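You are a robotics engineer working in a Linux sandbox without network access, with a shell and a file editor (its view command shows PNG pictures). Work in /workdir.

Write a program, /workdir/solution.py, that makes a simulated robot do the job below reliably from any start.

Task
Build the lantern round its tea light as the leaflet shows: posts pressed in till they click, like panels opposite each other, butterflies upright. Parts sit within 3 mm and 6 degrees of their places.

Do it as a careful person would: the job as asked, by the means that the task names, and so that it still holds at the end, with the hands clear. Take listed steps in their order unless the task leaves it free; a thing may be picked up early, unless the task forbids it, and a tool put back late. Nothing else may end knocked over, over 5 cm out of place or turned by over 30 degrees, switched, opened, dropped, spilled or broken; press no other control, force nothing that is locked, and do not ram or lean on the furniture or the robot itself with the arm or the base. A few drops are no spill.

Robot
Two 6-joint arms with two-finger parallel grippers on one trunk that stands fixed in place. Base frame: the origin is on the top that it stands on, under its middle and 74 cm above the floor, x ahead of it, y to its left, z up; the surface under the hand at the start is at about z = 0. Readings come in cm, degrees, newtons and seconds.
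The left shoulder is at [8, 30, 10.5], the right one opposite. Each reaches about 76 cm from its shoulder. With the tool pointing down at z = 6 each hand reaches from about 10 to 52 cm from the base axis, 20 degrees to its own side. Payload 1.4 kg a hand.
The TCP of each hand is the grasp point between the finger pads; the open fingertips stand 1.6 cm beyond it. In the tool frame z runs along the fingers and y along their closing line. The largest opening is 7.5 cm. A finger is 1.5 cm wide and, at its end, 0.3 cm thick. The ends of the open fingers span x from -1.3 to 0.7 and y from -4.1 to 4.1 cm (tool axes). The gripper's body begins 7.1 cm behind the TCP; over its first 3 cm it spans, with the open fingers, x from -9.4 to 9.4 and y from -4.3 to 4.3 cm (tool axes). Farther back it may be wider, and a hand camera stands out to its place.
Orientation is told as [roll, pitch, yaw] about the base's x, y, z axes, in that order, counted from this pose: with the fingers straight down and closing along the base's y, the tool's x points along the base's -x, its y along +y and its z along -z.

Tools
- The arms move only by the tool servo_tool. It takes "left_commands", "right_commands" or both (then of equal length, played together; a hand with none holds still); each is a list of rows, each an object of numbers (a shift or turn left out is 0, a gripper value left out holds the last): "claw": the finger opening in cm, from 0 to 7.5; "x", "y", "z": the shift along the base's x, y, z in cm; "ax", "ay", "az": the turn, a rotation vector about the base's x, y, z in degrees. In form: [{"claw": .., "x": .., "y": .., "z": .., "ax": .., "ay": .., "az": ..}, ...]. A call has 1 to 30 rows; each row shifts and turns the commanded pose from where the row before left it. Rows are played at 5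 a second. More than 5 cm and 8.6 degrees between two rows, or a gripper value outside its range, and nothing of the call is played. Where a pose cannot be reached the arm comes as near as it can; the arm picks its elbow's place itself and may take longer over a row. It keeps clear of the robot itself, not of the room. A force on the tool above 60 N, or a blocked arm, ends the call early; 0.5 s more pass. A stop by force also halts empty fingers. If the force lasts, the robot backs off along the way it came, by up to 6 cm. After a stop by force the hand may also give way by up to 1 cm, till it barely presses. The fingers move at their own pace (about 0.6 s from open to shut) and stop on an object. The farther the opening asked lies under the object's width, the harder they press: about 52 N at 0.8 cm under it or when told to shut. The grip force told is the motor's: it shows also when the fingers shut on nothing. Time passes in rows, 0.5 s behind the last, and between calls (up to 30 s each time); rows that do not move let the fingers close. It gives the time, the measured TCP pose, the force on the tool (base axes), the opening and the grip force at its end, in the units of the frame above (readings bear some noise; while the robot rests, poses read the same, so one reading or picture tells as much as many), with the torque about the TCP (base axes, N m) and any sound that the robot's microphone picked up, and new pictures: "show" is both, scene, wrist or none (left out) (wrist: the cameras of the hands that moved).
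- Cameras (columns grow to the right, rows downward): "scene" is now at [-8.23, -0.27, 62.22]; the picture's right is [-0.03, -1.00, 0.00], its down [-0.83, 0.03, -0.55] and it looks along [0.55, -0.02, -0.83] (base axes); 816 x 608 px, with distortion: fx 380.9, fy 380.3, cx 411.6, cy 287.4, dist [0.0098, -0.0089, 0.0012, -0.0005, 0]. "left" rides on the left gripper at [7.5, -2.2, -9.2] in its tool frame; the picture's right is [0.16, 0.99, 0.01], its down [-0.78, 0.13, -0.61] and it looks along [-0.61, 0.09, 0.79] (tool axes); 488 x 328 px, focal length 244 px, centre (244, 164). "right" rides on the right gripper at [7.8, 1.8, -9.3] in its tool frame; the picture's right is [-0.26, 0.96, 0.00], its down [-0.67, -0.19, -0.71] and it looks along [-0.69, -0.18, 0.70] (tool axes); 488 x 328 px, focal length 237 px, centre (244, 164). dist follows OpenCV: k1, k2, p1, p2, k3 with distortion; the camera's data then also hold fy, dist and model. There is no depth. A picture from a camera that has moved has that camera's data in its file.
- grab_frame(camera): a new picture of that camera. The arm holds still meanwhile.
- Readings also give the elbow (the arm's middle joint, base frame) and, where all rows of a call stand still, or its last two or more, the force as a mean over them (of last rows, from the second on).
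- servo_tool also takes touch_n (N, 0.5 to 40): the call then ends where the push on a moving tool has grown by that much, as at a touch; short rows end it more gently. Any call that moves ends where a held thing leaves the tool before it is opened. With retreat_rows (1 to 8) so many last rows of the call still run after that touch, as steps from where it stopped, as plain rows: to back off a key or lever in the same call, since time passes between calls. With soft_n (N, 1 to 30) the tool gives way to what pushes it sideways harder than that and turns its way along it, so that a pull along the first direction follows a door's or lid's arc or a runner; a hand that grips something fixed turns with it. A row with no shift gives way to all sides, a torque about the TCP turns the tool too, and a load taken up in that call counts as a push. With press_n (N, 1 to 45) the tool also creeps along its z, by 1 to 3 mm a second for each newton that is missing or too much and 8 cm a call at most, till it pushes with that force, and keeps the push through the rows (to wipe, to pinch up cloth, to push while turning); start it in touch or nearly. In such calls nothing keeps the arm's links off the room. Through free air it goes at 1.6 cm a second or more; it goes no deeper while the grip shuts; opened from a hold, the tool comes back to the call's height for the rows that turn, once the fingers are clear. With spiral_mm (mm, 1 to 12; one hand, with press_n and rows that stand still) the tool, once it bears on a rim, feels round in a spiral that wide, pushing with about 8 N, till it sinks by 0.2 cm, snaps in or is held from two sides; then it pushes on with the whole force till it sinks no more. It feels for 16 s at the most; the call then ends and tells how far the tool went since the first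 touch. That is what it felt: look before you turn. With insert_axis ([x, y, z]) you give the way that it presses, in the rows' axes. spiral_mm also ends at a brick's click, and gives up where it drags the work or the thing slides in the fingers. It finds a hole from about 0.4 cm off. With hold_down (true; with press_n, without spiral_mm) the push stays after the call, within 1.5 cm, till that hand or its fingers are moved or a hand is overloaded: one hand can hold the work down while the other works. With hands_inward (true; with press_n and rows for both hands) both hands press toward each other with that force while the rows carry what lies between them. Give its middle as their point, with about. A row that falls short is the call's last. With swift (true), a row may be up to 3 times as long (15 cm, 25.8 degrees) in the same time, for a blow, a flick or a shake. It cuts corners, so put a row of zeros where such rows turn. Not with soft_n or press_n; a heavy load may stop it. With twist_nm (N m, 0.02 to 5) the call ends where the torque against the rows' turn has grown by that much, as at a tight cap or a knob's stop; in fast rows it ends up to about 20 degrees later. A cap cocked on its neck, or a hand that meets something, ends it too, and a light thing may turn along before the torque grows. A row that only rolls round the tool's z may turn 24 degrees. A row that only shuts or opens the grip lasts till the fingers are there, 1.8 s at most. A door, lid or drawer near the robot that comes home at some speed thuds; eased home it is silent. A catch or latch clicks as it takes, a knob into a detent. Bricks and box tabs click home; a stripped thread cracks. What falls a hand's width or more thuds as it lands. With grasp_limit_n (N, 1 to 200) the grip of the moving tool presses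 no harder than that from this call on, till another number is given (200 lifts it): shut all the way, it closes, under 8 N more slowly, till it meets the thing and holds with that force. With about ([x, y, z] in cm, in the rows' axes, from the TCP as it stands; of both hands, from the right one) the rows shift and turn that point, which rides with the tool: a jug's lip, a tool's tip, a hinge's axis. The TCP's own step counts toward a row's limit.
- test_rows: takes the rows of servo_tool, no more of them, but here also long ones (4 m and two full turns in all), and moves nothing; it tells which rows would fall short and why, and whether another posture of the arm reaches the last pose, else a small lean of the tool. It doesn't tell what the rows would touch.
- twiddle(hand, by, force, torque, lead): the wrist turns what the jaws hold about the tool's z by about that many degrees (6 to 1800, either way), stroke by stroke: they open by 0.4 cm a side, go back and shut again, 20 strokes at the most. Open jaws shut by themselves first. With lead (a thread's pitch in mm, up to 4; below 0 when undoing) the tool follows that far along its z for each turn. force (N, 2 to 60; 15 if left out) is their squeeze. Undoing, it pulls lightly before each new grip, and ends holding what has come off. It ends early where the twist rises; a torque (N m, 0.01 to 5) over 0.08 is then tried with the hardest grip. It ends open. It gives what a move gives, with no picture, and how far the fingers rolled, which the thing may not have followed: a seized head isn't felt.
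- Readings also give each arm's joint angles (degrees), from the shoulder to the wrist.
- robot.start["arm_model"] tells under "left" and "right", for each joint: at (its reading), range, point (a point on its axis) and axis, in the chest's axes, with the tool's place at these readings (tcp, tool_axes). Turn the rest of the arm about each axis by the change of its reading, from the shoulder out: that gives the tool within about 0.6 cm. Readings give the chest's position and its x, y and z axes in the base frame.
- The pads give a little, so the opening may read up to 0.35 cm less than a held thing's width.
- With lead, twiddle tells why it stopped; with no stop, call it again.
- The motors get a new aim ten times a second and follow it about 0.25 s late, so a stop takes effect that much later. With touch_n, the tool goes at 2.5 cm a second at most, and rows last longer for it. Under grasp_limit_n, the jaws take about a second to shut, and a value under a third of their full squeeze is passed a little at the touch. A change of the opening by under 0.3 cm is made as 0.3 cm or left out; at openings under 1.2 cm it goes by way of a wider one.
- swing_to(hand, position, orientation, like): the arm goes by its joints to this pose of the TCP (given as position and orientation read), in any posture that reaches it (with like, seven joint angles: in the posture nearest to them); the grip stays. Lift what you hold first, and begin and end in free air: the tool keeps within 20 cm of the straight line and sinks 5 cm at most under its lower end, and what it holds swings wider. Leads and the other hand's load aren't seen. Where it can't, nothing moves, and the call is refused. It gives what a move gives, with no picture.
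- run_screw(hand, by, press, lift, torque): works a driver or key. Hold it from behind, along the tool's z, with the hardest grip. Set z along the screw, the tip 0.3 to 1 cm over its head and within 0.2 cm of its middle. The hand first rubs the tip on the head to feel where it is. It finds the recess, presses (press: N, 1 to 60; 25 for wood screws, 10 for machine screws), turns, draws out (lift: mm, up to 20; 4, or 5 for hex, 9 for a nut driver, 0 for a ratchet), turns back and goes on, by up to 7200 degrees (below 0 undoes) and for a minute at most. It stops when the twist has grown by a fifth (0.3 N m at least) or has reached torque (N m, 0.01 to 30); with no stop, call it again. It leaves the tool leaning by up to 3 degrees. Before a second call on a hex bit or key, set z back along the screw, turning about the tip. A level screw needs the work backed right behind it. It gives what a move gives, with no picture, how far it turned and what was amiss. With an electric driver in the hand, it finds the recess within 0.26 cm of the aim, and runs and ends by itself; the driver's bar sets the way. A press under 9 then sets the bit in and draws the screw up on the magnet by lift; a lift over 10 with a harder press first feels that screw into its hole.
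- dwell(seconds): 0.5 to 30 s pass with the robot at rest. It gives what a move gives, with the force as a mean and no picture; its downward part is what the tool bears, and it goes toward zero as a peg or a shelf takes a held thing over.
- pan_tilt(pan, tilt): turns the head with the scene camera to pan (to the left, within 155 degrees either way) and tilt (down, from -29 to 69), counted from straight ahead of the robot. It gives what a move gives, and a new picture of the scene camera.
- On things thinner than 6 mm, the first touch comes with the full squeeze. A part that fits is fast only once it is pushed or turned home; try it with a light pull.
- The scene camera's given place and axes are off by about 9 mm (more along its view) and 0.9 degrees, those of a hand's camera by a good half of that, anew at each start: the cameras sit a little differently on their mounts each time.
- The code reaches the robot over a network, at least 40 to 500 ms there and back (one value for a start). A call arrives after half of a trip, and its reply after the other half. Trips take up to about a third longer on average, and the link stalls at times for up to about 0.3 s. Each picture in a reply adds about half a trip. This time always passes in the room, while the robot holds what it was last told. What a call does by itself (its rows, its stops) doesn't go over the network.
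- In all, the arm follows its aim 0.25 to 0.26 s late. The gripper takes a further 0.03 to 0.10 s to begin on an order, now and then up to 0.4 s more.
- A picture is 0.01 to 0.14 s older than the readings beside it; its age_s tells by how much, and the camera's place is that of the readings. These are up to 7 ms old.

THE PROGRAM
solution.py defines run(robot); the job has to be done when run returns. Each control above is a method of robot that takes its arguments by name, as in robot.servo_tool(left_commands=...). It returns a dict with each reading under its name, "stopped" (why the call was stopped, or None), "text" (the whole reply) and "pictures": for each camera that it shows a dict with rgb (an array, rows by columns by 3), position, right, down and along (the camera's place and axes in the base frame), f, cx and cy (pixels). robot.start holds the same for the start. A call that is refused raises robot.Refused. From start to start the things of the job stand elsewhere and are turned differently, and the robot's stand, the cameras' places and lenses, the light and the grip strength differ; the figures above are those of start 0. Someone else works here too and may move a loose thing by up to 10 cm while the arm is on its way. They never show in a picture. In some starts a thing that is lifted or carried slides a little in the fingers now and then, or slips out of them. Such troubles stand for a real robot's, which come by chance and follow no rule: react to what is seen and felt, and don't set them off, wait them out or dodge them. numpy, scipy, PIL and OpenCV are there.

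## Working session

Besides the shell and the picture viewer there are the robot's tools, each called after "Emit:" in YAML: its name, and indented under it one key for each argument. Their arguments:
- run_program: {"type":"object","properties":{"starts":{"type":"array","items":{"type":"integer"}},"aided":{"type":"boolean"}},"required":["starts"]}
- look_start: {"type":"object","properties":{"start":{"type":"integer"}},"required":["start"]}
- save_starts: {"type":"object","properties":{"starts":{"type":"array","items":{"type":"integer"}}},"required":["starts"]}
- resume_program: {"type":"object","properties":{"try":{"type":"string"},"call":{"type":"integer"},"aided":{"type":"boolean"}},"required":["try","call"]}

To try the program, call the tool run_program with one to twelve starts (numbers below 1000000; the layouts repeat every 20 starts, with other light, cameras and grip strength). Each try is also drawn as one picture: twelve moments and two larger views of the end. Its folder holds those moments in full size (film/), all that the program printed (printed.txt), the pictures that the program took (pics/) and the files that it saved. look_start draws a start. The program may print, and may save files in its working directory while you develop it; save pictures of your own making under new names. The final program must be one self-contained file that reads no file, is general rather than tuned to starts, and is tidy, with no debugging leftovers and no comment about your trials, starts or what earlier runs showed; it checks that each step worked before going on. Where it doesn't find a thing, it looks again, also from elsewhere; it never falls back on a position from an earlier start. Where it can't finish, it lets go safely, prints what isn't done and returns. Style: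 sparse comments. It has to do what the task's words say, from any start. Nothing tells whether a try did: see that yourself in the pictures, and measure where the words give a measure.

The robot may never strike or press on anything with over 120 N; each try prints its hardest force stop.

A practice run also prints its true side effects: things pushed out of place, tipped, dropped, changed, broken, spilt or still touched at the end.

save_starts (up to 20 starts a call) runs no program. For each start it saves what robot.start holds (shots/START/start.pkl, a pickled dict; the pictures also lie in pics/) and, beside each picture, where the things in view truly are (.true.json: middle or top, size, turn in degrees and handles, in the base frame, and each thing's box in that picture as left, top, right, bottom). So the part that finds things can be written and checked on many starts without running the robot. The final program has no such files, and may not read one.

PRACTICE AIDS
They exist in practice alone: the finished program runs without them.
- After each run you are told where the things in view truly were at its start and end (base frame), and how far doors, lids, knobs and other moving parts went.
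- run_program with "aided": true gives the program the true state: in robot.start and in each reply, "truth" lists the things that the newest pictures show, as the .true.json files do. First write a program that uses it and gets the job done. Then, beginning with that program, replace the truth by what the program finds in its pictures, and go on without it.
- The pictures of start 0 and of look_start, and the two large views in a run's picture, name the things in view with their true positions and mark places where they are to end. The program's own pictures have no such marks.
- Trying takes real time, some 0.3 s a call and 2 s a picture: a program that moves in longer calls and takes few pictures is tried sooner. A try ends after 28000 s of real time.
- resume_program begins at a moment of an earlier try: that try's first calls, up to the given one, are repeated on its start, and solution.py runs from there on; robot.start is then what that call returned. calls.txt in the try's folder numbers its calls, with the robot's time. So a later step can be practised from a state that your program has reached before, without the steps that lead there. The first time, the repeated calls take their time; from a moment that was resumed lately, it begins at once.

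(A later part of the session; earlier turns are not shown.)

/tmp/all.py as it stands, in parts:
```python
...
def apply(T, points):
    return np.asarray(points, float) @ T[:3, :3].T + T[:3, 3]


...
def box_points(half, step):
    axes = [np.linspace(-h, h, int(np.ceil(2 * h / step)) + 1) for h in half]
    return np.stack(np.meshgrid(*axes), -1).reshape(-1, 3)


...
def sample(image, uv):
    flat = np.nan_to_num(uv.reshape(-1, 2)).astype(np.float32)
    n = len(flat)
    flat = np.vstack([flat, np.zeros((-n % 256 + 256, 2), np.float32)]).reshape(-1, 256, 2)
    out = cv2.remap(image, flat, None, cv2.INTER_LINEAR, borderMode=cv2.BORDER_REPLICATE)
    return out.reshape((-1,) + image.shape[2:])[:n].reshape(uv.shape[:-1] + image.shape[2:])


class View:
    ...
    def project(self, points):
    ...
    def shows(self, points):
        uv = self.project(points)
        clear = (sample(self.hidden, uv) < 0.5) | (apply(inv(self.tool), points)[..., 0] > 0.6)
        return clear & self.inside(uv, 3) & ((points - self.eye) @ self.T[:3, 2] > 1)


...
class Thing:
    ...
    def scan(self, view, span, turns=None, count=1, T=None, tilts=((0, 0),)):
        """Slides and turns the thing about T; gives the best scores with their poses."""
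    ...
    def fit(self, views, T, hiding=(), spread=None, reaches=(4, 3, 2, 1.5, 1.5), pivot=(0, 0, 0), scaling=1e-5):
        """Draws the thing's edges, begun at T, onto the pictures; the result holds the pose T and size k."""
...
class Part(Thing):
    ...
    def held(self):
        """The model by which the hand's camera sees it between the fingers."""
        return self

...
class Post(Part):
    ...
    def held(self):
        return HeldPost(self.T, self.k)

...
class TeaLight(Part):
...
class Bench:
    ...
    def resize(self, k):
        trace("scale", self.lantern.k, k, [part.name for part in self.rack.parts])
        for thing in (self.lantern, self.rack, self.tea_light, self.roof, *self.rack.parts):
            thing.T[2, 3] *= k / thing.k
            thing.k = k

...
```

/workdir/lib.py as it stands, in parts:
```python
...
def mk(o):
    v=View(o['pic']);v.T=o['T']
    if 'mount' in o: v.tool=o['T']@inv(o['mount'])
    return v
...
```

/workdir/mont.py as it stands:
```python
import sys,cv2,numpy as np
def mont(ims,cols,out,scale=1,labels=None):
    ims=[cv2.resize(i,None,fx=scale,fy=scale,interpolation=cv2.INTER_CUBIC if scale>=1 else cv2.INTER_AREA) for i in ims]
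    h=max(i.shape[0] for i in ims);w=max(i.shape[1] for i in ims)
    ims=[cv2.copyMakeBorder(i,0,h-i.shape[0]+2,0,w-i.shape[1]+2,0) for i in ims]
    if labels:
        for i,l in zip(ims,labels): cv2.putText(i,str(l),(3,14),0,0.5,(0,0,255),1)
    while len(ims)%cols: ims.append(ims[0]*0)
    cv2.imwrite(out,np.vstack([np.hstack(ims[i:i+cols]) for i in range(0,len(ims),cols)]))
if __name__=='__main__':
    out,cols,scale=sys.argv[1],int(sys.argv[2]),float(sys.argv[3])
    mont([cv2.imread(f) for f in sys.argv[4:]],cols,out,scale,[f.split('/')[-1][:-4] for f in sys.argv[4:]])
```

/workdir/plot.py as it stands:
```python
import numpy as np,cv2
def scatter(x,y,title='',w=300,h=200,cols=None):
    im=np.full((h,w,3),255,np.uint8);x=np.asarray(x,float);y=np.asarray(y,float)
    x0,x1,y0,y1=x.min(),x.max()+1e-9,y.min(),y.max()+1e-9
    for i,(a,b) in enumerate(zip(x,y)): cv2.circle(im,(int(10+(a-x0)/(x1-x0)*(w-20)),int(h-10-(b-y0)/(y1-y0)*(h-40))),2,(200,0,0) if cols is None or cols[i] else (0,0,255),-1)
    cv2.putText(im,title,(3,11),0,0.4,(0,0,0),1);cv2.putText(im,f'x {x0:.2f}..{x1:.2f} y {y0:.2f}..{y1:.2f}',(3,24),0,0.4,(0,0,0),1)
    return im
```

Emit:
run_program:
  starts: [84,86,87,88,89,90,91,92,93,94,95,96]

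```text
start 84: the program ran to its end; ended at 1076 s after 663 calls; force stops 0; side effects: none; picture: runs/028_start84/film.png
truly, at the start (base frame, cm): square lantern base middle [25.4, 0.4, 0.1], turned 99.0 degrees; teal butterfly panel middle [27.8, 20.5, 4.3], turned -113.0 degrees; purple flower panel middle [31.5, 18.9, 4.3], turned -113.0 degrees; teal butterfly panel middle [35.2, 17.4, 4.3], turned -113.0 degrees; purple flower panel middle [38.9, 15.8, 4.3], turned -113.0 degrees; white wax tea light middle [21.9, -18.1, 1.0], turned 58.0 degrees; lantern roof middle [33.6, -14.9, 2.6], turned 121.0 degrees; grooved post middle [25.1, 14.1, 4.3], turned 115.0 degrees; grooved post middle [28.9, 12.6, 4.3], turned 72.0 degrees; grooved post middle [32.6, 11.0, 4.3], turned -178.0 degrees; grooved post middle [36.3, 9.5, 4.3], turned -19.0 degrees; panel rack middle [32.5, 16.0, 0.3], turned -113.0 degrees; roof board middle [26.7, -20.3, -0.3], turned -91.0 degrees; lantern leaflet middle [55.0, -4.3, 12.1], turned -104.0 degrees; pink napkin middle [22.0, -53.2, 0.7], its own corners [[17.8, -55.5, -0.8], [13.7, -48.6, -0.8], [20.4, -41.7, -0.8], [31.4, -63.7, -0.8]], 32% lying open
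truly, at the end (base frame, cm): square lantern base middle [25.4, 0.4, 0.1], turned 99.0 degrees; teal butterfly panel middle [26.0, -3.2, 4.7], turned -171.0 degrees; purple flower panel middle [29.0, 1.0, 4.7], turned 99.0 degrees; teal butterfly panel middle [24.9, 3.9, 4.7], turned -171.0 degrees; purple flower panel middle [21.8, -0.2, 4.7], turned 99.0 degrees; white wax tea light middle [25.4, 0.3, 1.3], turned 79.0 degrees; lantern roof middle [25.5, 0.3, 11.2], turned -171.0 degrees; grooved post middle [28.4, 4.6, 4.4], turned 99.0 degrees; grooved post middle [29.6, -2.6, 4.4], turned 10.0 degrees; grooved post middle [21.2, 3.4, 4.4], turned 99.0 degrees; grooved post middle [22.4, -3.8, 4.4], turned -80.0 degrees; pink napkin middle [22.0, -53.2, 0.7], its own corners [[17.8, -55.5, -0.8], [13.7, -48.6, -0.8], [20.4, -41.7, -0.8], [31.4, -63.7, -0.8]], 32% lying open; roof board middle [26.7, -20.3, -0.3], turned -91.0 degrees; panel rack middle [32.5, 16.0, 0.3], turned -113.0 degrees
The lantern is built.

start 86: the program ran to its end; ended at 799 s after 413 calls; force stops 0; side effects: none; picture: runs/028_start86/film.png
truly, at the start (base frame, cm): square lantern base middle [22.6, -3.8, 0.0], turned -51.0 degrees; teal butterfly panel middle [22.8, 16.1, 4.1], turned -103.0 degrees; purple flower panel middle [26.6, 15.2, 4.1], turned -103.0 degrees; teal butterfly panel middle [30.4, 14.3, 4.1], turned -103.0 degrees; purple flower panel middle [34.1, 13.4, 4.1], turned -103.0 degrees; white wax tea light middle [15.8, -15.4, 0.9], turned 29.0 degrees; lantern roof middle [25.7, -18.8, 2.7], turned 25.0 degrees; grooved post middle [21.1, 9.7, 4.1], turned 86.0 degrees; grooved post middle [24.8, 8.8, 4.1], turned 93.0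 degrees; grooved post middle [28.6, 7.9, 4.1], turned 140.0 degrees; grooved post middle [32.4, 7.0, 4.1], turned 82.0 degrees; roof board middle [22.7, -18.8, -0.4], turned -87.0 degrees; lantern leaflet middle [48.2, -16.4, 11.8], turned -97.0 degrees; panel rack middle [27.8, 12.7, 0.2], turned -103.0 degrees; pink napkin middle [15.8, -55.1, 0.7], its own corners [[11.4, -57.2, -0.8], [7.7, -50.1, -0.8], [14.7, -43.6, -0.8], [24.6, -66.1, -0.8]], 32% lying open
truly, at the end (base frame, cm): square lantern base middle [22.5, -3.6, 0.0], turned -50.0 degrees; teal butterfly panel middle [19.8, -5.9, 4.5], turned -50.0 degrees; purple flower panel middle [20.2, -0.9, 4.5], turned -140.0 degrees; teal butterfly panel middle [25.2, -1.4, 4.5], turned -50.0 degrees; purple flower panel middle [24.8, -6.3, 4.5], turned -140.0 degrees; lantern roof middle [22.5, -3.6, 10.8], turned 40.0 degrees; grooved post middle [27.5, -4.1, 4.2], turned 131.0 degrees; grooved post middle [22.1, -8.6, 4.2], turned 130.0 degrees; grooved post middle [17.5, -3.2, 4.2], turned 130.0 degrees; grooved post middle [22.9, 1.3, 4.2], turned 40.0 degrees; pink napkin middle [15.8, -55.1, 0.7], its own corners [[11.4, -57.2, -0.8], [7.7, -50.1, -0.8], [14.7, -43.6, -0.8], [24.6, -66.1, -0.8]], 32% lying open; roof board middle [22.7, -18.8, -0.4], turned -87.0 degrees; panel rack middle [27.5, 12.8, 0.2], turned -103.0 degrees; lantern leaflet middle [48.2, -16.4, 11.8], turned -97.0 degrees
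The lantern is built.

start 87: the program ran to its end; ended at 1062 s after 555 calls; force stops 0; side effects: none; picture: runs/028_start87/film.png
truly, at the start (base frame, cm): square lantern base middle [30.5, -13.5, 0.6], turned 11.0 degrees; teal butterfly panel middle [29.1, 10.3, 4.7], turned -114.0 degrees; purple flower panel middle [32.5, 8.8, 4.7], turned -114.0 degrees; teal butterfly panel middle [36.2, 7.1, 4.7], turned -114.0 degrees; purple flower panel middle [39.6, 5.6, 4.7], turned -114.0 degrees; white wax tea light middle [23.4, -27.6, 1.4], turned -126.0 degrees; lantern roof middle [34.0, -30.5, 3.3], turned -141.0 degrees; grooved post middle [26.2, 4.2, 4.7], turned 130.0 degrees; grooved post middle [29.8, 2.6, 4.7], turned -154.0 degrees; grooved post middle [33.3, 1.1, 4.7], turned -83.0 degrees; grooved post middle [36.9, -0.5, 4.7], turned 36.0 degrees; roof board middle [29.0, -29.6, 0.2], turned -99.0 degrees; lantern leaflet middle [58.2, -15.1, 12.1], turned -92.0 degrees; panel rack middle [33.4, 6.0, 0.8], turned -114.0 degrees; pink napkin middle [26.6, -64.2, 1.2], its own corners [[22.4, -66.7, -0.3], [18.0, -60.0, -0.3], [24.4, -52.8, -0.3], [36.3, -74.3, -0.3]], 32% lying open
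truly, at the end (base frame, cm): square lantern base middle [30.7, -13.5, 0.6], turned 13.0 degrees; purple flower panel middle [29.9, -10.0, 5.1], turned -167.0 degrees; teal butterfly panel middle [27.3, -14.3, 5.1], turned -77.0 degrees; lantern roof middle [30.7, -13.5, 11.4], turned -167.0 degrees; grooved post middle [28.0, -17.7, 4.8], turned 103.0 degrees; grooved post middle [33.4, -9.2, 4.8], turned -77.0 degrees; grooved post middle [26.4, -10.8, 4.8], turned 13.0 degrees; roof board middle [29.0, -29.6, 0.2], turned -99.0 degrees; pink napkin middle [26.6, -64.2, 1.2], its own corners [[22.4, -66.7, -0.3], [18.0, -60.0, -0.3], [24.4, -52.8, -0.3], [36.3, -74.3, -0.3]], 32% lying open; panel rack middle [33.4, 6.0, 0.8], turned -114.0 degrees; lantern leaflet middle [58.2, -15.1, 12.1], turned -92.0 degrees
The lantern is built.

start 88: the program ran to its end; ended at 814 s after 417 calls; force stops 0; side effects: none; picture: runs/028_start88/film.png
truly, at the start (base frame, cm): square lantern base middle [17.4, -9.8, 0.8], turned -177.0 degrees; teal butterfly panel middle [17.0, 13.6, 5.1], turned -103.0 degrees; purple flower panel middle [24.9, 11.7, 5.1], turned -103.0 degrees; teal butterfly panel middle [21.0, 12.6, 5.1], turned -103.0 degrees; purple flower panel middle [28.9, 10.7, 5.1], turned -103.0 degrees; white wax tea light middle [15.3, -32.4, 1.7], turned 102.0 degrees; lantern roof middle [31.2, -30.9, 3.4], turned -90.0 degrees; grooved post middle [15.2, 6.8, 5.1], turned 131.0 degrees; grooved post middle [19.2, 5.9, 5.1], turned 25.0 degrees; grooved post middle [23.1, 4.9, 5.1], turned 97.0 degrees; grooved post middle [27.1, 4.0, 5.1], turned -160.0 degrees; roof board middle [22.0, -27.7, 0.4], turned -92.0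 degrees; panel rack middle [22.2, 9.9, 0.9], turned -103.0 degrees; lantern leaflet middle [44.4, 0.3, 12.7], turned -90.0 degrees; pink napkin middle [23.3, -61.3, 1.4], its own corners [[19.5, -64.3, -0.1], [14.3, -58.2, -0.1], [19.8, -50.2, -0.1], [34.2, -70.2, -0.1]], 32% lying open
truly, at the end (base frame, cm): square lantern base middle [17.5, -9.7, 0.8], turned -177.0 degrees; teal butterfly panel middle [17.1, 13.6, 5.1], turned -103.0 degrees; purple flower panel middle [25.0, 11.7, 5.1], turned -103.0 degrees; teal butterfly panel middle [21.0, 12.6, 5.1], turned -103.0 degrees; purple flower panel middle [28.9, 10.7, 5.1], turned -103.0 degrees; white wax tea light middle [17.4, -9.7, 2.0], turned -147.0 degrees; lantern roof middle [31.2, -30.9, 3.4], turned -90.0 degrees; grooved post middle [21.3, -13.2, 5.1], turned 94.0 degrees; grooved post middle [14.7, -19.9, 1.4], turned 88.0 degrees; grooved post middle [20.9, -5.9, 5.1], turned -177.0 degrees; grooved post middle [14.0, -13.6, 5.1], turned -177.0 degrees; pink napkin middle [23.3, -61.3, 1.4], its own corners [[19.5, -64.3, -0.1], [14.3, -58.2, -0.1], [19.8, -50.2, -0.1], [34.2, -70.2, -0.1]], 32% lying open; roof board middle [22.0, -27.7, 0.4], turned -92.0 degrees; panel rack middle [22.2, 10.0, 0.9], turned -103.0 degrees
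Stopped: the fallen post lies where it cannot be picked up. Not built in: post, teal panel, teal panel, purple panel, purple panel, roof.

start 89: the program ran to its end; ended at 1674 s after 860 calls; force stops 0; side effects: none; picture: runs/028_start89/film.png
truly, at the start (base frame, cm): square lantern base middle [26.3, -6.1, 0.4], turned -13.0 degrees; teal butterfly panel middle [27.8, 15.9, 4.8], turned -107.0 degrees; purple flower panel middle [31.8, 14.7, 4.8], turned -107.0 degrees; teal butterfly panel middle [35.9, 13.5, 4.8], turned -107.0 degrees; purple flower panel middle [39.9, 12.3, 4.8], turned -107.0 degrees; white wax tea light middle [27.1, -25.8, 1.4], turned 37.0 degrees; lantern roof middle [35.6, -21.8, 3.4], turned -171.0 degrees; grooved post middle [25.5, 9.1, 4.8], turned 19.0 degrees; grooved post middle [29.5, 7.9, 4.8], turned 106.0 degrees; grooved post middle [33.6, 6.7, 4.8], turned -149.0 degrees; grooved post middle [37.6, 5.5, 4.8], turned -152.0 degrees; roof board middle [30.0, -22.5, 0.0], turned -91.0 degrees; panel rack middle [32.9, 11.9, 0.5], turned -107.0 degrees; lantern leaflet middle [55.1, 4.9, 11.9], turned -89.0 degrees; pink napkin middle [30.0, -57.4, 0.9], its own corners [[26.0, -60.2, -0.6], [21.2, -53.7, -0.6], [27.2, -46.1, -0.6], [40.3, -66.9, -0.6]], 32% lying open
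truly, at the end (base frame, cm): square lantern base middle [26.3, -6.0, 0.4], turned -13.0 degrees; teal butterfly panel middle [25.5, -9.8, 5.2], turned -13.0 degrees; purple flower panel middle [30.1, -6.9, 5.2], turned -103.0 degrees; teal butterfly panel middle [27.2, -2.4, 5.2], turned -13.0 degrees; purple flower panel middle [22.6, -5.2, 5.2], turned -103.0 degrees; lantern roof middle [26.3, -6.1, 12.0], turned -103.0 degrees; grooved post middle [29.2, -10.6, 4.9], turned 77.0 degrees; grooved post middle [30.8, -3.2, 4.9], turned 167.0 degrees; grooved post middle [23.4, -1.5, 4.9], turned 168.0 degrees; grooved post middle [21.8, -8.9, 4.9], turned 167.0 degrees; pink napkin middle [30.0, -57.4, 0.9], its own corners [[26.0, -60.2, -0.6], [21.2, -53.7, -0.6], [27.2, -46.1, -0.6], [40.3, -66.9, -0.6]], 32% lying open; roof board middle [30.0, -22.5, 0.0], turned -91.0 degrees; panel rack middle [32.9, 11.9, 0.5], turned -106.0 degrees
The lantern is built.

start 90: the program ran to its end; ended at 1423 s after 488 calls; force stops 0; side effects: none; picture: runs/028_start90/film.png
truly, at the start (base frame, cm): square lantern base middle [29.3, 1.1, 0.4], turned 151.0 degrees; teal butterfly panel middle [25.8, 23.7, 4.5], turned -101.0 degrees; purple flower panel middle [29.8, 22.9, 4.5], turned -101.0 degrees; teal butterfly panel middle [33.4, 22.2, 4.5], turned -101.0 degrees; purple flower panel middle [37.2, 21.5, 4.5], turned -101.0 degrees; white wax tea light middle [20.4, -18.6, 1.2], turned 54.0 degrees; lantern roof middle [34.2, -23.1, 2.9], turned -94.0 degrees; grooved post middle [24.5, 17.1, 4.5], turned 160.0 degrees; grooved post middle [28.3, 16.4, 4.5], turned -48.0 degrees; grooved post middle [32.2, 15.6, 4.5],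 turned 44.0 degrees; grooved post middle [36.0, 14.9, 4.5], turned 88.0 degrees; panel rack middle [31.1, 20.4, 0.5], turned -101.0 degrees; roof board middle [28.0, -18.6, 0.0], turned -90.0 degrees; pink napkin middle [26.6, -49.9, 1.0], its own corners [[22.5, -52.5, -0.5], [18.0, -45.9, -0.5], [24.2, -38.6, -0.5], [36.6, -59.7, -0.5]], 32% lying open; lantern leaflet middle [53.4, 2.2, 11.8], turned -87.0 degrees
truly, at the end (base frame, cm): square lantern base middle [29.3, 1.1, 0.4], turned 151.0 degrees; teal butterfly panel middle [25.8, 23.7, 4.5], turned -101.0 degrees; purple flower panel middle [29.8, 22.9, 4.5], turned -101.0 degrees; teal butterfly panel middle [33.4, 22.2, 4.5], turned -101.0 degrees; purple flower panel middle [37.2, 21.5, 4.5], turned -101.0 degrees; white wax tea light middle [20.4, -18.6, 1.2], turned 54.0 degrees; lantern roof middle [34.2, -23.1, 2.9], turned -94.0 degrees; grooved post middle [24.5, 17.1, 4.5], turned 160.0 degrees; grooved post middle [28.3, 16.4, 4.5], turned -48.0 degrees; grooved post middle [32.2, 15.6, 4.5], turned 44.0 degrees; grooved post middle [36.0, 14.9, 4.5], turned 88.0 degrees; pink napkin middle [26.6, -49.9, 1.0], its own corners [[22.5, -52.5, -0.5], [18.0, -45.9, -0.5], [24.2, -38.6, -0.5], [36.6, -59.7, -0.5]], 32% lying open; panel rack middle [31.1, 20.4, 0.5], turned -101.0 degrees; roof board middle [28.0, -18.6, 0.0], turned -90.0 degrees
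Stopped: the tea light is not to be found. Not built in: tea light, post, post, post, post, teal panel, teal panel, purple panel, purple panel, roof.

start 91: the program ran to its end; ended at 931 s after 438 calls; force stops 0; side effects: none; picture: runs/028_start91/film.png
truly, at the start (base frame, cm): square lantern base middle [29.4, -3.9, 0.9], turned -25.0 degrees; teal butterfly panel middle [12.4, 14.6, 5.2], turned -80.0 degrees; purple flower panel middle [16.4, 15.3, 5.2], turned -80.0 degrees; teal butterfly panel middle [20.5, 16.0, 5.2], turned -80.0 degrees; purple flower panel middle [24.5, 16.8, 5.2], turned -80.0 degrees; white wax tea light middle [22.4, -32.1, 1.7], turned 43.0 degrees; lantern roof middle [32.9, -26.4, 3.7], turned -142.0 degrees; grooved post middle [13.6, 7.7, 5.2], turned -31.0 degrees; grooved post middle [17.6, 8.4, 5.2], turned 176.0 degrees; grooved post middle [21.7, 9.1, 5.2], turned 139.0 degrees; grooved post middle [25.7, 9.8, 5.2], turned -84.0 degrees; roof board middle [27.2, -25.2, 0.5], turned -67.0 degrees; pink napkin middle [35.1, -54.6, 1.5], its own corners [[32.0, -58.3, 0.0], [25.7, -53.4, 0.0], [29.4, -44.5, 0.0], [47.6, -61.0, 0.0]], 32% lying open; panel rack middle [18.8, 13.4, 1.1], turned -80.0 degrees; lantern leaflet middle [48.6, 0.1, 12.8], turned -69.0 degrees
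truly, at the end (base frame, cm): square lantern base middle [29.4, -3.8, 0.9], turned -26.0 degrees; teal butterfly panel middle [32.8, -5.5, 5.6], turned -116.0 degrees; purple flower panel middle [31.1, -0.5, 5.6], turned -26.0 degrees; teal butterfly panel middle [26.1, -2.2, 5.6], turned -116.0 degrees; purple flower panel middle [27.8, -7.1, 5.6], turned -26.0 degrees; lantern roof middle [29.5, -3.8, 12.2], turned -116.0 degrees; grooved post middle [27.7, 1.1, 5.3], turned -26.0 degrees; grooved post middle [24.5, -5.5, 5.3], turned 155.0 degrees; grooved post middle [34.4, -2.1, 5.3], turned 154.0 degrees; grooved post middle [31.1, -8.8, 5.3], turned -116.0 degrees; pink napkin middle [35.1, -54.6, 1.5], its own corners [[32.0, -58.3, 0.0], [25.7, -53.4, 0.0], [29.4, -44.5, 0.0], [47.6, -61.0, 0.0]], 32% lying open; roof board middle [27.2, -25.2, 0.5], turned -67.0 degrees; panel rack middle [18.9, 13.4, 1.1], turned -80.0 degrees
The lantern is built.

start 92: the program ran to its end; ended at 900 s after 444 calls; force stops 0; side effects: none; picture: runs/028_start92/film.png
truly, at the start (base frame, cm): square lantern base middle [27.0, -9.3, 0.6], turned 72.0 degrees; teal butterfly panel middle [24.3, 10.4, 4.9], turned -95.0 degrees; purple flower panel middle [28.3, 10.1, 4.9], turned -95.0 degrees; teal butterfly panel middle [32.4, 9.7, 4.9], turned -95.0 degrees; purple flower panel middle [36.5, 9.3, 4.9], turned -95.0 degrees; white wax tea light middle [27.7, -22.5, 1.6], turned 101.0 degrees; lantern roof middle [38.4, -30.1, 3.6], turned 89.0 degrees; grooved post middle [23.6, 3.5, 4.9], turned -116.0 degrees; grooved post middle [27.7, 3.1, 4.9], turned -30.0 degrees; grooved post middle [31.8, 2.7, 4.9], turned 71.0 degrees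; grooved post middle [35.8, 2.3, 4.9], turned 22.0 degrees; roof board middle [33.7, -25.3, 0.3], turned -76.0 degrees; panel rack middle [30.1, 7.6, 0.8], turned -95.0 degrees; lantern leaflet middle [57.7, -5.7, 12.2], turned -72.0 degrees; pink napkin middle [40.2, -60.7, 1.2], its own corners [[36.7, -64.1, -0.3], [30.9, -58.6, -0.3], [35.3, -50.1, -0.3], [52.0, -68.1, -0.3]], 32% lying open
truly, at the end (base frame, cm): square lantern base middle [27.1, -9.2, 0.6], turned 72.0 degrees; teal butterfly panel middle [23.6, -8.1, 5.3], turned -108.0 degrees; lantern roof middle [27.1, -9.2, 11.9], turned 161.0 degrees; grooved post middle [24.7, -4.5, 5.0], turned -19.0 degrees; grooved post middle [22.4, -11.5, 5.0], turned 161.0 degrees; roof board middle [33.7, -25.3, 0.3], turned -76.0 degrees; pink napkin middle [40.2, -60.7, 1.2], its own corners [[36.7, -64.1, -0.3], [30.9, -58.6, -0.3], [35.3, -50.1, -0.3], [52.0, -68.1, -0.3]], 32% lying open; panel rack middle [30.1, 7.5, 0.8], turned -95.0 degrees
The lantern is built.

start 93: the program ran to its end; ended at 805 s after 405 calls; force stops 0; side effects: none; picture: runs/028_start93/film.png
truly, at the start (base frame, cm): square lantern base middle [27.4, -2.8, 0.6], turned -76.0 degrees; teal butterfly panel middle [21.2, 21.4, 4.7], turned -67.0 degrees; purple flower panel middle [24.8, 22.9, 4.7], turned -67.0 degrees; teal butterfly panel middle [28.5, 24.4, 4.7], turned -67.0 degrees; purple flower panel middle [32.1, 25.9, 4.7], turned -67.0 degrees; white wax tea light middle [33.3, -20.4, 1.5], turned -48.0 degrees; lantern roof middle [43.1, -14.7, 3.4], turned 4.0 degrees; grooved post middle [23.6, 15.1, 4.7], turned -42.0 degrees; grooved post middle [27.2, 16.6, 4.7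], turned 46.0 degrees; grooved post middle [30.8, 18.1, 4.7], turned -136.0 degrees; grooved post middle [34.5, 19.6, 4.7], turned 55.0 degrees; roof board middle [36.9, -16.8, 0.2], turned -78.0 degrees; panel rack middle [27.3, 21.5, 0.7], turned -67.0 degrees; pink napkin middle [44.9, -47.8, 1.2], its own corners [[41.8, -51.6, -0.3], [35.4, -46.7, -0.3], [39.0, -37.8, -0.3], [57.4, -54.1, -0.3]], 32% lying open; lantern leaflet middle [58.9, 0.4, 12.3], turned -77.0 degrees
truly, at the end (base frame, cm): square lantern base middle [27.4, -2.8, 0.6], turned -76.0 degrees; teal butterfly panel middle [28.3, -6.2, 5.1], turned -167.0 degrees; purple flower panel middle [30.8, -1.9, 5.1], turned -77.0 degrees; teal butterfly panel middle [26.5, 0.7, 5.1], turned 14.0 degrees; purple flower panel middle [24.0, -3.6, 5.1], turned -76.0 degrees; lantern roof middle [27.5, -2.8, 11.4], turned 14.0 degrees; grooved post middle [31.7, -5.4, 4.8], turned 14.0 degrees; grooved post middle [24.8, -7.1, 4.8], turned 104.0 degrees; grooved post middle [23.1, -0.2, 4.8], turned -166.0 degrees; grooved post middle [30.0, 1.5, 4.8], turned -76.0 degrees; pink napkin middle [44.9, -47.8, 1.2], its own corners [[41.8, -51.6, -0.3], [35.4, -46.7, -0.3], [39.0, -37.8, -0.3], [57.4, -54.1, -0.3]], 32% lying open; panel rack middle [27.3, 21.5, 0.7], turned -67.0 degrees; roof board middle [36.9, -16.8, 0.2], turned -78.0 degrees
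The lantern is built.

start 94: the program ran to its end; ended at 907 s after 496 calls; force stops 0; side effects: none; picture: runs/028_start94/film.png
truly, at the start (base frame, cm): square lantern base middle [28.0, -4.9, 0.0], turned 11.0 degrees; teal butterfly panel middle [16.5, 11.3, 4.2], turned -75.0 degrees; purple flower panel middle [20.4, 12.4, 4.2], turned -75.0 degrees; teal butterfly panel middle [24.3, 13.4, 4.2], turned -75.0 degrees; purple flower panel middle [28.2, 14.5, 4.2], turned -75.0 degrees; white wax tea light middle [28.0, -17.4, 1.0], turned 94.0 degrees; lantern roof middle [38.7, -16.2, 2.6], turned -48.0 degrees; grooved post middle [18.1, 4.6, 4.2], turned -23.0 degrees; grooved post middle [22.0, 5.6, 4.2], turned 159.0 degrees; grooved post middle [25.9, 6.7, 4.2], turned 67.0 degrees; grooved post middle [29.8, 7.7, 4.2], turned 118.0 degrees; roof board middle [31.8, -21.3, -0.4], turned -95.0 degrees; panel rack middle [22.8, 10.6, 0.1], turned -75.0 degrees; pink napkin middle [39.0, -56.2, 0.6], its own corners [[35.8, -59.9, -0.9], [29.5, -55.0, -0.9], [33.3, -46.1, -0.9], [51.5, -62.6, -0.9]], 32% lying open; lantern leaflet middle [54.5, -1.2, 11.7], turned -83.0 degrees
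truly, at the end (base frame, cm): square lantern base middle [28.1, -4.8, 0.0], turned 11.0 degrees; teal butterfly panel middle [27.4, -1.3, 4.6], turned -169.0 degrees; purple flower panel middle [31.7, -4.2, 4.6], turned -79.0 degrees; teal butterfly panel middle [28.8, -8.4, 4.6], turned -169.0 degrees; purple flower panel middle [24.5, -5.5, 4.6], turned -79.0 degrees; lantern roof middle [28.2, -4.8, 11.1], turned -79.0 degrees; grooved post middle [32.4, -7.7, 4.3], turned -169.0 degrees; grooved post middle [25.2, -9.1, 4.3], turned 11.0 degrees; grooved post middle [23.8, -1.9, 4.3], turned 101.0 degrees; grooved post middle [31.0, -0.6, 4.3], turned 101.0 degrees; pink napkin middle [39.0, -56.2, 0.6], its own corners [[35.8, -59.9, -0.9], [29.5, -55.0, -0.9], [33.3, -46.1, -0.9], [51.5, -62.6, -0.9]], 32% lying open; roof board middle [31.8, -21.3, -0.4], turned -95.0 degrees; panel rack middle [22.8, 10.6, 0.1], turned -75.0 degrees
The lantern is built.

start 95: the program ran to its end; ended at 777 s after 450 calls; force stops 0; side effects: none; picture: runs/028_start95/film.png
truly, at the start (base frame, cm): square lantern base middle [28.2, -2.7, 0.3], turned -92.0 degrees; teal butterfly panel middle [18.0, 12.5, 4.5], turned -78.0 degrees; purple flower panel middle [21.9, 13.4, 4.5], turned -78.0 degrees; teal butterfly panel middle [25.8, 14.2, 4.5], turned -78.0 degrees; purple flower panel middle [29.7, 15.0, 4.5], turned -78.0 degrees; white wax tea light middle [19.9, -21.6, 1.2], turned 4.0 degrees; lantern roof middle [22.1, -33.5, 2.7], turned 17.0 degrees; grooved post middle [19.2, 5.8, 4.5], turned 175.0 degrees; grooved post middle [23.1, 6.6, 4.5], turned -68.0 degrees; grooved post middle [27.0, 7.5, 4.5], turned 50.0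 degrees; grooved post middle [30.9, 8.3, 4.5], turned 174.0 degrees; roof board middle [26.7, -25.4, -0.1], turned -87.0 degrees; lantern leaflet middle [50.1, -9.0, 12.5], turned -86.0 degrees; panel rack middle [24.1, 11.5, 0.5], turned -78.0 degrees; pink napkin middle [34.0, -57.8, 0.9], its own corners [[30.6, -61.2, -0.6], [24.7, -55.7, -0.6], [29.2, -47.2, -0.6], [45.9, -65.3, -0.6]], 32% lying open
truly, at the end (base frame, cm): square lantern base middle [28.2, -2.7, 0.3], turned -91.0 degrees; teal butterfly panel middle [28.1, -6.3, 4.9], turned 179.0 degrees; purple flower panel middle [31.8, -2.7, 4.9], turned -91.0 degrees; teal butterfly panel middle [28.2, 0.9, 4.9], turned -1.0 degrees; purple flower panel middle [24.6, -2.6, 4.9], turned -91.0 degrees; lantern roof middle [28.2, -2.6, 11.3], turned 179.0 degrees; grooved post middle [31.9, 0.9, 4.6], turned 179.0 degrees; grooved post middle [31.7, -6.4, 4.6], turned -1.0 degrees; grooved post middle [24.7, 1.0, 4.6], turned -1.0 degrees; grooved post middle [24.5, -6.2, 4.6], turned -91.0 degrees; pink napkin middle [34.0, -57.8, 0.9], its own corners [[30.6, -61.2, -0.6], [24.7, -55.7, -0.6], [29.2, -47.2, -0.6], [45.9, -65.3, -0.6]], 32% lying open; roof board middle [26.7, -25.4, -0.1], turned -87.0 degrees; panel rack middle [24.2, 11.5, 0.5], turned -78.0 degrees; lantern leaflet middle [50.1, -9.0, 12.5], turned -86.0 degrees
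The lantern is built.

start 96: the program ran to its end; ended at 983 s after 555 calls; force stops 0; side effects: none; picture: runs/028_start96/film.png
truly, at the start (base frame, cm): square lantern base middle [31.3, -6.5, 0.2], turned 41.0 degrees; teal butterfly panel middle [26.5, 16.9, 4.4], turned -88.0 degrees; purple flower panel middle [30.7, 17.1, 4.4], turned -88.0 degrees; teal butterfly panel middle [34.4, 17.2, 4.4], turned -88.0 degrees; purple flower panel middle [38.6, 17.4, 4.4], turned -88.0 degrees; white wax tea light middle [25.6, -20.9, 1.1], turned 43.0 degrees; lantern roof middle [33.0, -25.8, 3.0], turned 83.0 degrees; grooved post middle [26.7, 10.1, 4.4], turned -86.0 degrees; grooved post middle [30.7, 10.2, 4.4], turned 41.0 degrees; grooved post middle [34.7, 10.4, 4.4], turned 76.0 degrees; grooved post middle [38.7, 10.6, 4.4], turned -72.0 degrees; roof board middle [29.6, -24.2, -0.2], turned -102.0 degrees; lantern leaflet middle [53.0, -14.7, 12.2], turned -95.0 degrees; panel rack middle [32.5, 14.9, 0.4], turned -88.0 degrees; pink napkin middle [29.3, -55.0, 0.8], its own corners [[25.3, -57.8, -0.7], [20.5, -51.4, -0.7], [26.4, -43.8, -0.7], [39.8, -64.4, -0.7]], 32% lying open
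truly, at the end (base frame, cm): square lantern base middle [31.3, -6.5, 0.2], turned 42.0 degrees; teal butterfly panel middle [33.7, -9.2, 4.8], turned -138.0 degrees; purple flower panel middle [28.6, -8.9, 4.8], turned -48.0 degrees; teal butterfly panel middle [28.9, -3.8, 4.8], turned -138.0 degrees; purple flower panel middle [34.0, -4.1, 4.8], turned -49.0 degrees; lantern roof middle [31.3, -6.5, 11.2], turned 131.0 degrees; grooved post middle [36.4, -6.8, 4.5], turned -138.0 degrees; grooved post middle [31.0, -11.6, 4.5], turned -49.0 degrees; grooved post middle [26.2, -6.2, 4.5], turned 41.0 degrees; grooved post middle [31.6, -1.4, 4.5], turned -139.0 degrees; pink napkin middle [29.3, -55.0, 0.8], its own corners [[25.3, -57.8, -0.7], [20.5, -51.4, -0.7], [26.4, -43.8, -0.7], [39.8, -64.4, -0.7]], 32% lying open; roof board middle [29.6, -24.2, -0.2], turned -102.0 degrees; panel rack middle [32.5, 14.9, 0.4], turned -88.0 degrees; lantern leaflet middle [53.0, -14.7, 12.2], turned -95.0 degrees
The lantern is built.
```

```bash
cd /workdir; cat seg.sh; cat v1.py; for s in 84 86 87 88 89 90 91 92 93 94 95 96; do echo == $s; grep -E "Error|TROUBLE|OFFER|STOP" runs/028_start$s/out.txt | cut -c1-130 | uniq -c; done; grep -vE "^play" runs/028_start90/out.txt | head -70 | cut -c1-170
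```

```text
#!/bin/bash
# seg.sh run from to [exclude-pattern]
awk "/^view $2 /{p=1} /^view $3 /{p=0} p" runs/$1/out.txt | grep -v "^play${4:+\\|$4}" | sed -E 's/ +/ /g; s/\[ /[/g' | cut -c1-130 | awk '/^view/{printf "\n%s%s%s ",$2,substr($3,1,1),($4=="True"?"":"?");next} {printf "%s; ",$0}'; echo
from lib import *
# usage: v1.py rundir i j k ... : montage of logged views with the models drawn in
def draw(o,k=1.6):
    v=mk(o);segs=[]
    cls={c.__name__:c for c in (Leaflet,Lantern,Rack,Post,TeaLight,Roof)}
    for c,n,T,kk,w in o['things']:
        t=Panel(T,kk,n.split()[-2]) if 'Panel' in c else cls[c.replace('Lying','')](T,kk)
        if 'Lying' in c: t=t.fallen()
        for f,e in t.edges(apply(inv(T),v.eye)/kk):
            e=apply(T,e*kk)
            segs+=[s[:2] for s in e if ((s[:2]-v.eye)@v.T[:3,2]>1).all()]
    return crop(v,(v.w/2,v.h/2),v.w/2,v.h/2,k*488/v.w,segs)
if __name__=='__main__':
    L=pickle.load(open(f'runs/{sys.argv[1]}/log.pkl','rb'))
    ims=[cv2.resize(draw(L[int(i)]),(640,430)) for i in sys.argv[2:]]
    for im,i in zip(ims,sys.argv[2:]): cv2.putText(im,i,(5,25),0,0.9,(0,255,255),2)
    while len(ims)%2 and len(ims)>1: ims.append(ims[0]*0)
    cv2.imwrite('v/a.png',np.vstack([np.hstack(ims[i:i+2]) for i in range(0,len(ims),2)]))
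== 84
== 86
== 87
      4 TROUBLE a pose is out of the right arm's reach 
== 88
      1 STOP stopped in row 23 (right hand): the held thing left the tool; the commanded pose is now the measured one None
      1 TROUBLE the right arm was stopped on its way 
      8 TROUBLE the fallen post lies where it cannot be picked up 
== 89
      1 TROUBLE the tea light is not in its place 
      1 TROUBLE the fingers did not close on the tea light 
      2 TROUBLE the tea light is not in its place 
      1 TROUBLE the tea light is no longer where it was 
      1 TROUBLE the tea light is not to be found 
== 90
      9 TROUBLE the tea light is not to be found 
== 91
== 92
== 93
== 94
== 95
== 96
view 0 scene True 
view 1 scene True 
candidates base [(0.83, 30.0, 2.0), (0.32, 24.0, -19.0), (0.32, 24.0, -17.0), (0.31, 33.0, -17.0)]
lantern 0.97 101 0.97
scale 0.97 0.97 []
view 2 scene True 
candidates rack [(0.58, 31.0, 21.0), (0.44, 27.0, -18.0), (0.43, 31.0, -18.0), (0.39, -3.0, -12.0)]
view 3 scene True 
candidates roof [(0.59, 35.0, -23.0), (0.42, 5.0, 35.0)]
landmark [0.01 0.   0.  ] 0.98 197
view 4 right True 16.3
landmark [ 0.03 -0.01  0.  ] 0.98 192
view 5 right True 20.3
landmark [ 0.02 -0.01  0.  ] 0.98 194
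view 6 right True 26.4
landmark [0.02 0.   0.  ] 0.98 191
view 7 right True 32.0
scale 0.97 0.97 ['purple panel', 'purple panel', 'teal panel', 'teal panel', 'post', 'post', 'post', 'post']
view 8 scene True 
candidates tea light [(0.77, 21.0, -18.0)]
view 9 right True 37.0
spot tea light 0.93 41 [-0.04 -0.07  0.35  0.    0.   -0.  ]
view 10 right True 42.0
spot tea light 0.93 43 [-0.1   0.02  0.34  0.    0.   -0.  ]
view 11 scene True 
candidates tea light [(0.77, 21.0, -18.0)]
view 12 right True 52.7
spot tea light 0.93 40 [-0.02 -0.07  0.34  0.   -0.    0.  ]
view 13 right True 57.3
spot tea light 0.93 43 [-0.09  0.03  0.32  0.    0.   -0.  ]
landmark [ 0.02 -0.02  0.  ] 0.98 175
view 14 left True 68.3
landmark [ 0.02 -0.01  0.  ] 0.98 186
view 15 left True 73.3
landmark [ 0.   -0.02  0.  ] 0.98 181
view 16 left True 80.2
landmark [ 0.02 -0.02  0.  ] 0.98 182
view 17 left True 86.0
view 18 left True 89.6
candidates tea light [(0.76, 21.0, -18.0), (0.51, 20.0, -12.0), (0.46, 35.0, -12.0), (0.43, 45.0, -12.0)]
view 19 right True 102.0
spot tea light 0.93 40 [-0.01 -0.04  0.23 -0.    0.    0.  ]
view 20 right True 106.8
spot tea light 0.93 42 [-0.02  0.03  0.16  0.    0.    0.  ]
view 21 right True 110.2
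candidates tea light [(0.72, 21.0, -18.0), (0.47, 15.0, -28.0), (0.45, 19.0, -23.0), (0.44, 44.0, -16.0)]
view 22 right True 116.4
spot tea light 0.93 41 [-0.02 -0.07  0.34  0.    0.   -0.  ]
view 23 right True 121.0
spot tea light 0.93 43 [-0.07  0.03  0.27  0.    0.    0.  ]
view 24 right True 125.1
candidates tea light []
view 25 left True 136.5
candidates tea light [(0.77, 21.0, -18.0), (0.5, 20.0, -12.0), (0.44, 44.0, -1.0)]
view 26 right True 149.3
spot tea light 0.93 42 [-0.04 -0.08  0.37  0.   -0.   -0.  ]
view 27 right True 154.0
spot tea light 0.93 42 [-0.04  0.03  0.21  0.    0.    0.  ]
view 28 right True 158.4
candidates tea light [(0.43, 42.0, 30.0)]
view 29 left True 169.5
candidates tea light [(0.75, 21.0, -18.0), (0.58, 42.0, 16.0), (0.53, 20.0, -11.0), (0.49, 24.0, -11.0)]
view 30 right True 180.1
spot tea light 0.93 41 [-0.01 -0.04  0.27  0.    0.   -0.  ]
view 31 right True 184.7
spot tea light 0.93 43 [-0.04  0.03  0.21  0.    0.    0.  ]
view 32 left True 194.8
candidates tea light [(0.49, 35.0, -11.0), (0.47, 29.0, -12.0)]
TROUBLE the tea light is not to be found 
view 33 scene True 
```

View /workdir/runs/028_start90/film.png

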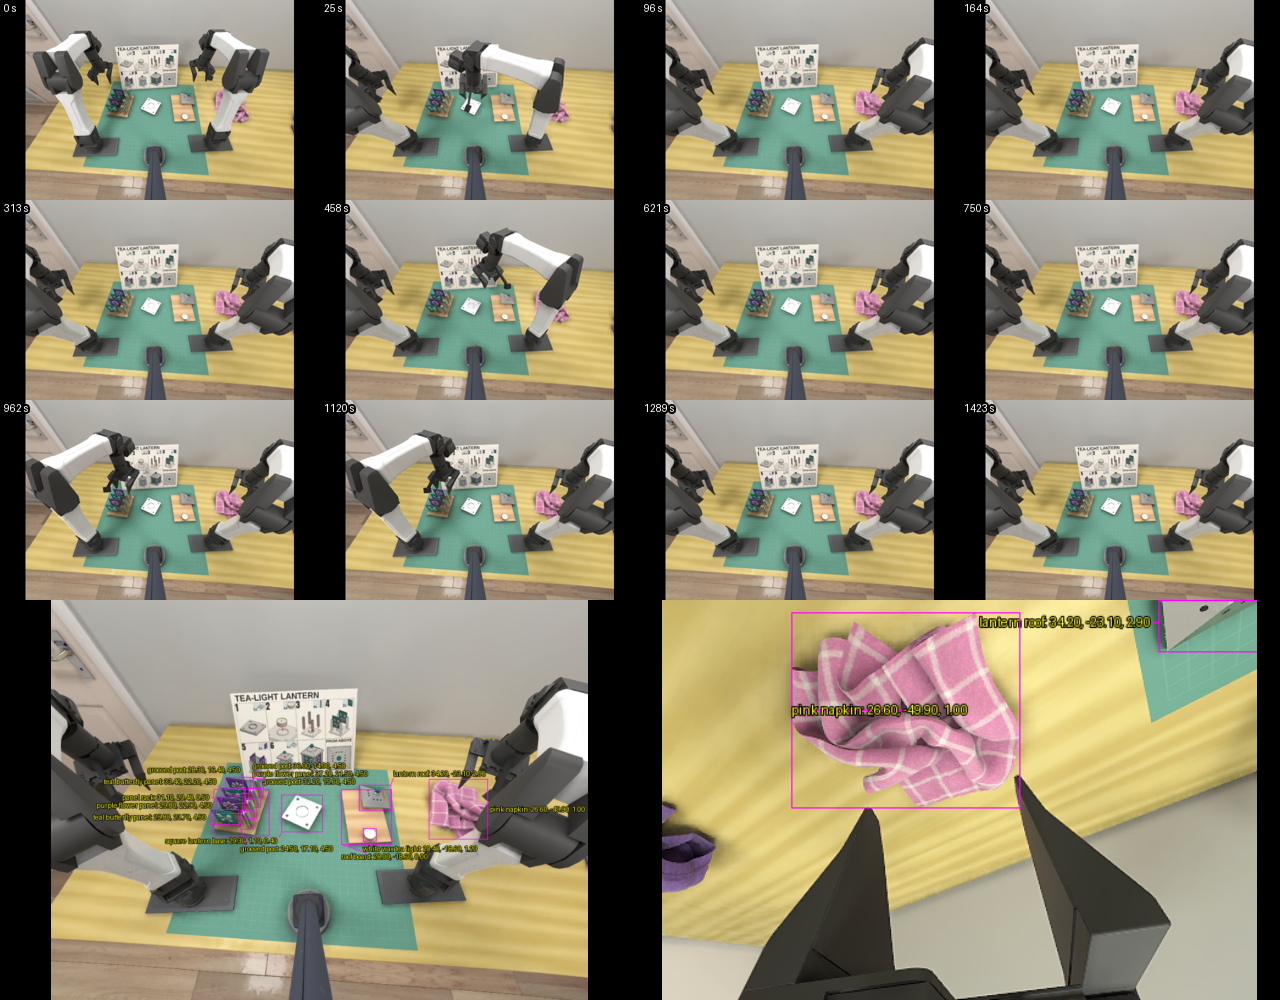

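```bash
cd /workdir && cat lib.py && cat > t54.py <<'EOF'
from lib import *
import glob
ims=[]
for run in sys.argv[1:]:
  for d in sorted(glob.glob(f'runs/{run}_start*')):
    if not os.path.exists(d+'/log.pkl'): continue
    L=pickle.load(open(d+'/log.pkl','rb'));out=[]
    for i,o in enumerate(L[:40]):
        if 'hand' not in o: continue
        for c,n,T,k,w in o['things']:
            if c=='TeaLight' and len(out)<7:
                v=mk(o);t=TeaLight(T,k)
                if not v.shows(T[:3,3]): continue
                f=(t.held() if w=='base' else t).fit([v],t.scan(v,2)[0][1] if w!='base' else T)
                m=sample(v.light,v.project(apply(f.T,box_points([0.45,0.45,0],0.06))))
                out.append(f"{i}{w[0]}:{np.median(m)-m.min():.3f}")
                if len(out) in (1,2,4,5) and len(ims)<48:
                    u=v.project(f.T[:3,3]);im=cv2.resize(cv2.getRectSubPix(v.rgb[...,::-1].copy(),(80,80),(float(u[0]),float(u[1]))),(160,160),interpolation=cv2.INTER_CUBIC)
                    cv2.putText(im,d[-2:]+' '+out[-1],(2,14),0,0.45,(0,0,255),1);ims.append(im)
    print(d[5:],*out)
while len(ims)%8: ims.append(ims[0]*0)
cv2.imwrite('v/a.png',np.vstack([np.hstack(ims[i:i+8]) for i in range(0,len(ims),8)]))
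EOF
sed -i 's/^import glob/import glob,os/' t54.py; python3 t54.py 028 023 020
```

```text
exec(''.join(open(f'/workdir/src/{n}.py').read() for n in ('kin','view','calib','fit','things','arm','job','dev')))
import pickle,time,json,glob,os,sys
from mont import mont
from plot import scatter
np.set_printoptions(linewidth=200,suppress=True,precision=2)
def mk(o):
    v=View(o['pic']);v.T=o['T']
    if 'mount' in o: v.tool=o['T']@inv(o['mount'])
    return v
def crop(v,c,hw,hh,k,segs=(),pts=(),gain=1.0,cols=None):
    M=np.array([[k,0,(hw-c[0])*k],[0,k,(hh-c[1])*k]],float)
    im=cv2.warpAffine(np.clip(v.rgb[...,::-1]*gain,0,255).astype(np.uint8),M,(int(2*hw*k),int(2*hh*k)),flags=cv2.INTER_CUBIC)
    f=lambda uv:tuple(np.clip((M@np.r_[uv,1])*16,-1e6,1e6).astype(int).tolist())
    for s in segs:
        a,b=v.project(np.array(s));cv2.line(im,f(a),f(b),(0,0,255),1,cv2.LINE_AA,4)
    for p in pts: cv2.circle(im,f(p),16,(0,255,255),-1,cv2.LINE_AA,4)
    return im
def scene(s):
    st=pickle.load(open(f'/workdir/shots/{s}/start.pkl','rb'));v=View(st['pictures']['scene']);g=Grid(v);M=upright([0,0,0],g.heading());v.T=M@g.locate(inv(M)@v.T)[0]
    return v,json.load(open(f'/workdir/shots/{s}/pics/000_scene.true.json'))['things']
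SHOTS=sorted(int(d) for d in os.listdir('/workdir/shots') if os.path.exists(f'/workdir/shots/{d}/start.pkl'))
028_start84 9t:0.063 10t:0.277 11t:0.346 17b:0.318 18b:0.111 20b:0.126 21b:0.083
028_start86 9t:0.280 10t:0.278 11t:0.325 16b:0.362 17b:0.197 19b:0.263 20b:0.316
028_start87 9t:0.105 10t:0.298 11t:0.413 16b:0.197 17b:0.063 18b:0.062 19b:0.073
028_start88 9t:0.047 10t:0.140 11t:0.335 12t:0.400 19b:0.291 20b:0.173 21b:0.196
028_start89 9t:0.077 10t:0.179 11t:0.198 16b:0.310 17b:0.027 18b:0.050 19b:0.028
028_start90 9t:0.011 10t:0.010 12t:0.006 13t:0.007 19t:0.017 20t:0.043 22t:0.008
028_start91 9t:0.102 10t:0.178 11t:0.267 16b:0.214 17b:0.114 21b:0.038 22b:0.151
028_start92 9t:0.134 10t:0.428 11t:0.452 16b:0.308 17b:0.220 21b:0.086 22b:0.346
028_start93 9t:0.109 10t:0.201 11t:0.154 16b:0.203 17b:0.083 19b:0.120 20b:0.127
028_start94 9t:0.316 10t:0.391 11t:0.331 17b:0.551 18b:0.227 22b:0.113 23b:0.670
028_start95 9t:0.382 10t:0.393 11t:0.466 16b:0.219 17b:0.216 19b:0.334 20b:0.373
028_start96 9t:0.108 10t:0.204 11t:0.343 16b:0.326 17b:0.122 21b:0.029 22b:0.275
023_start72 9t:0.182 10t:0.245 11t:0.237 16b:0.307 17b:0.137 19b:0.208 20b:0.260
023_start73 9t:0.189 10t:0.356 11t:0.314 19b:0.212 20b:0.206 22b:0.037 23b:0.072
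023_start74 9t:0.213 10t:0.308 11t:0.226 17b:0.291 18b:0.218 22b:0.129 25b:0.337
023_start75 9t:0.134 10t:0.443 11t:0.459 16b:0.346 17b:0.104 19b:0.159 20b:0.338
023_start76 9t:0.088 10t:0.126 11t:0.281 16b:0.172 17b:0.142 21b:0.032 22b:0.163
023_start77 9t:0.312 10t:0.323 11t:0.324 16b:0.247 17b:0.201 19b:0.138 20b:0.118
023_start80 9t:0.092 10t:0.158 11t:0.212 16b:0.176 17b:0.108 19b:0.057 20b:0.061
023_start81 9t:0.115 10t:0.214 11t:0.386 16b:0.221 17b:0.141 21b:0.061 22b:0.218
023_start82 9t:0.101 10t:0.320 11t:0.247 17b:0.237 18b:0.124 20b:0.127 21b:0.158
023_start83 9t:0.095 10t:0.141 11t:0.221 16b:0.245 17b:0.120 19b:0.145 20b:0.168
023_start85 9t:0.175 10t:0.205 11t:0.262 19b:0.169 20b:0.166 22b:0.302 23b:0.301
020_start60 9t:0.144 10t:0.171 11t:0.242 16b:0.366 17b:0.147 21b:0.088 22b:0.245
020_start61 9t:0.181 10t:0.518 11t:0.377 16b:0.405 17b:0.180 21b:0.162 22b:0.305
020_start62 9t:0.118 10t:0.261 11t:0.296 16b:0.143 17b:0.142 19b:0.186 20b:0.205
020_start63 9t:0.286 10t:0.212 11t:0.214 16b:0.413 17b:0.182 19b:0.532 20b:0.725
020_start64 9t:0.171 10t:0.286 11t:0.329 16b:0.289 17b:0.148 19b:0.228 20b:0.100
020_start65 9t:0.014 10t:0.222 11t:0.352 16b:0.303 17b:0.190 19b:0.222 20b:0.296
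020_start66 9t:0.192 10t:0.258 11t:0.236 18b:0.306 19b:0.132 21b:0.092 22b:0.221
020_start67 9t:0.253 10t:0.397 11t:0.316 16b:0.275 17b:0.179 22b:0.226 23b:0.425
020_start68 11t:0.141 12t:0.158 13t:0.551 19b:0.378 20b:0.186 24b:0.148 25b:0.229
020_start69 9t:0.155 10t:0.319 11t:0.408 18b:0.294 19b:0.178 21b:0.418 22b:0.597
020_start70 9t:0.181 10t:0.166 11t:0.224 16b:0.219 17b:0.182 19b:0.114 20b:0.162
020_start71 9t:0.266 10t:0.296 11t:0.274 16b:0.361 17b:0.241 21b:0.135 22b:0.367
```

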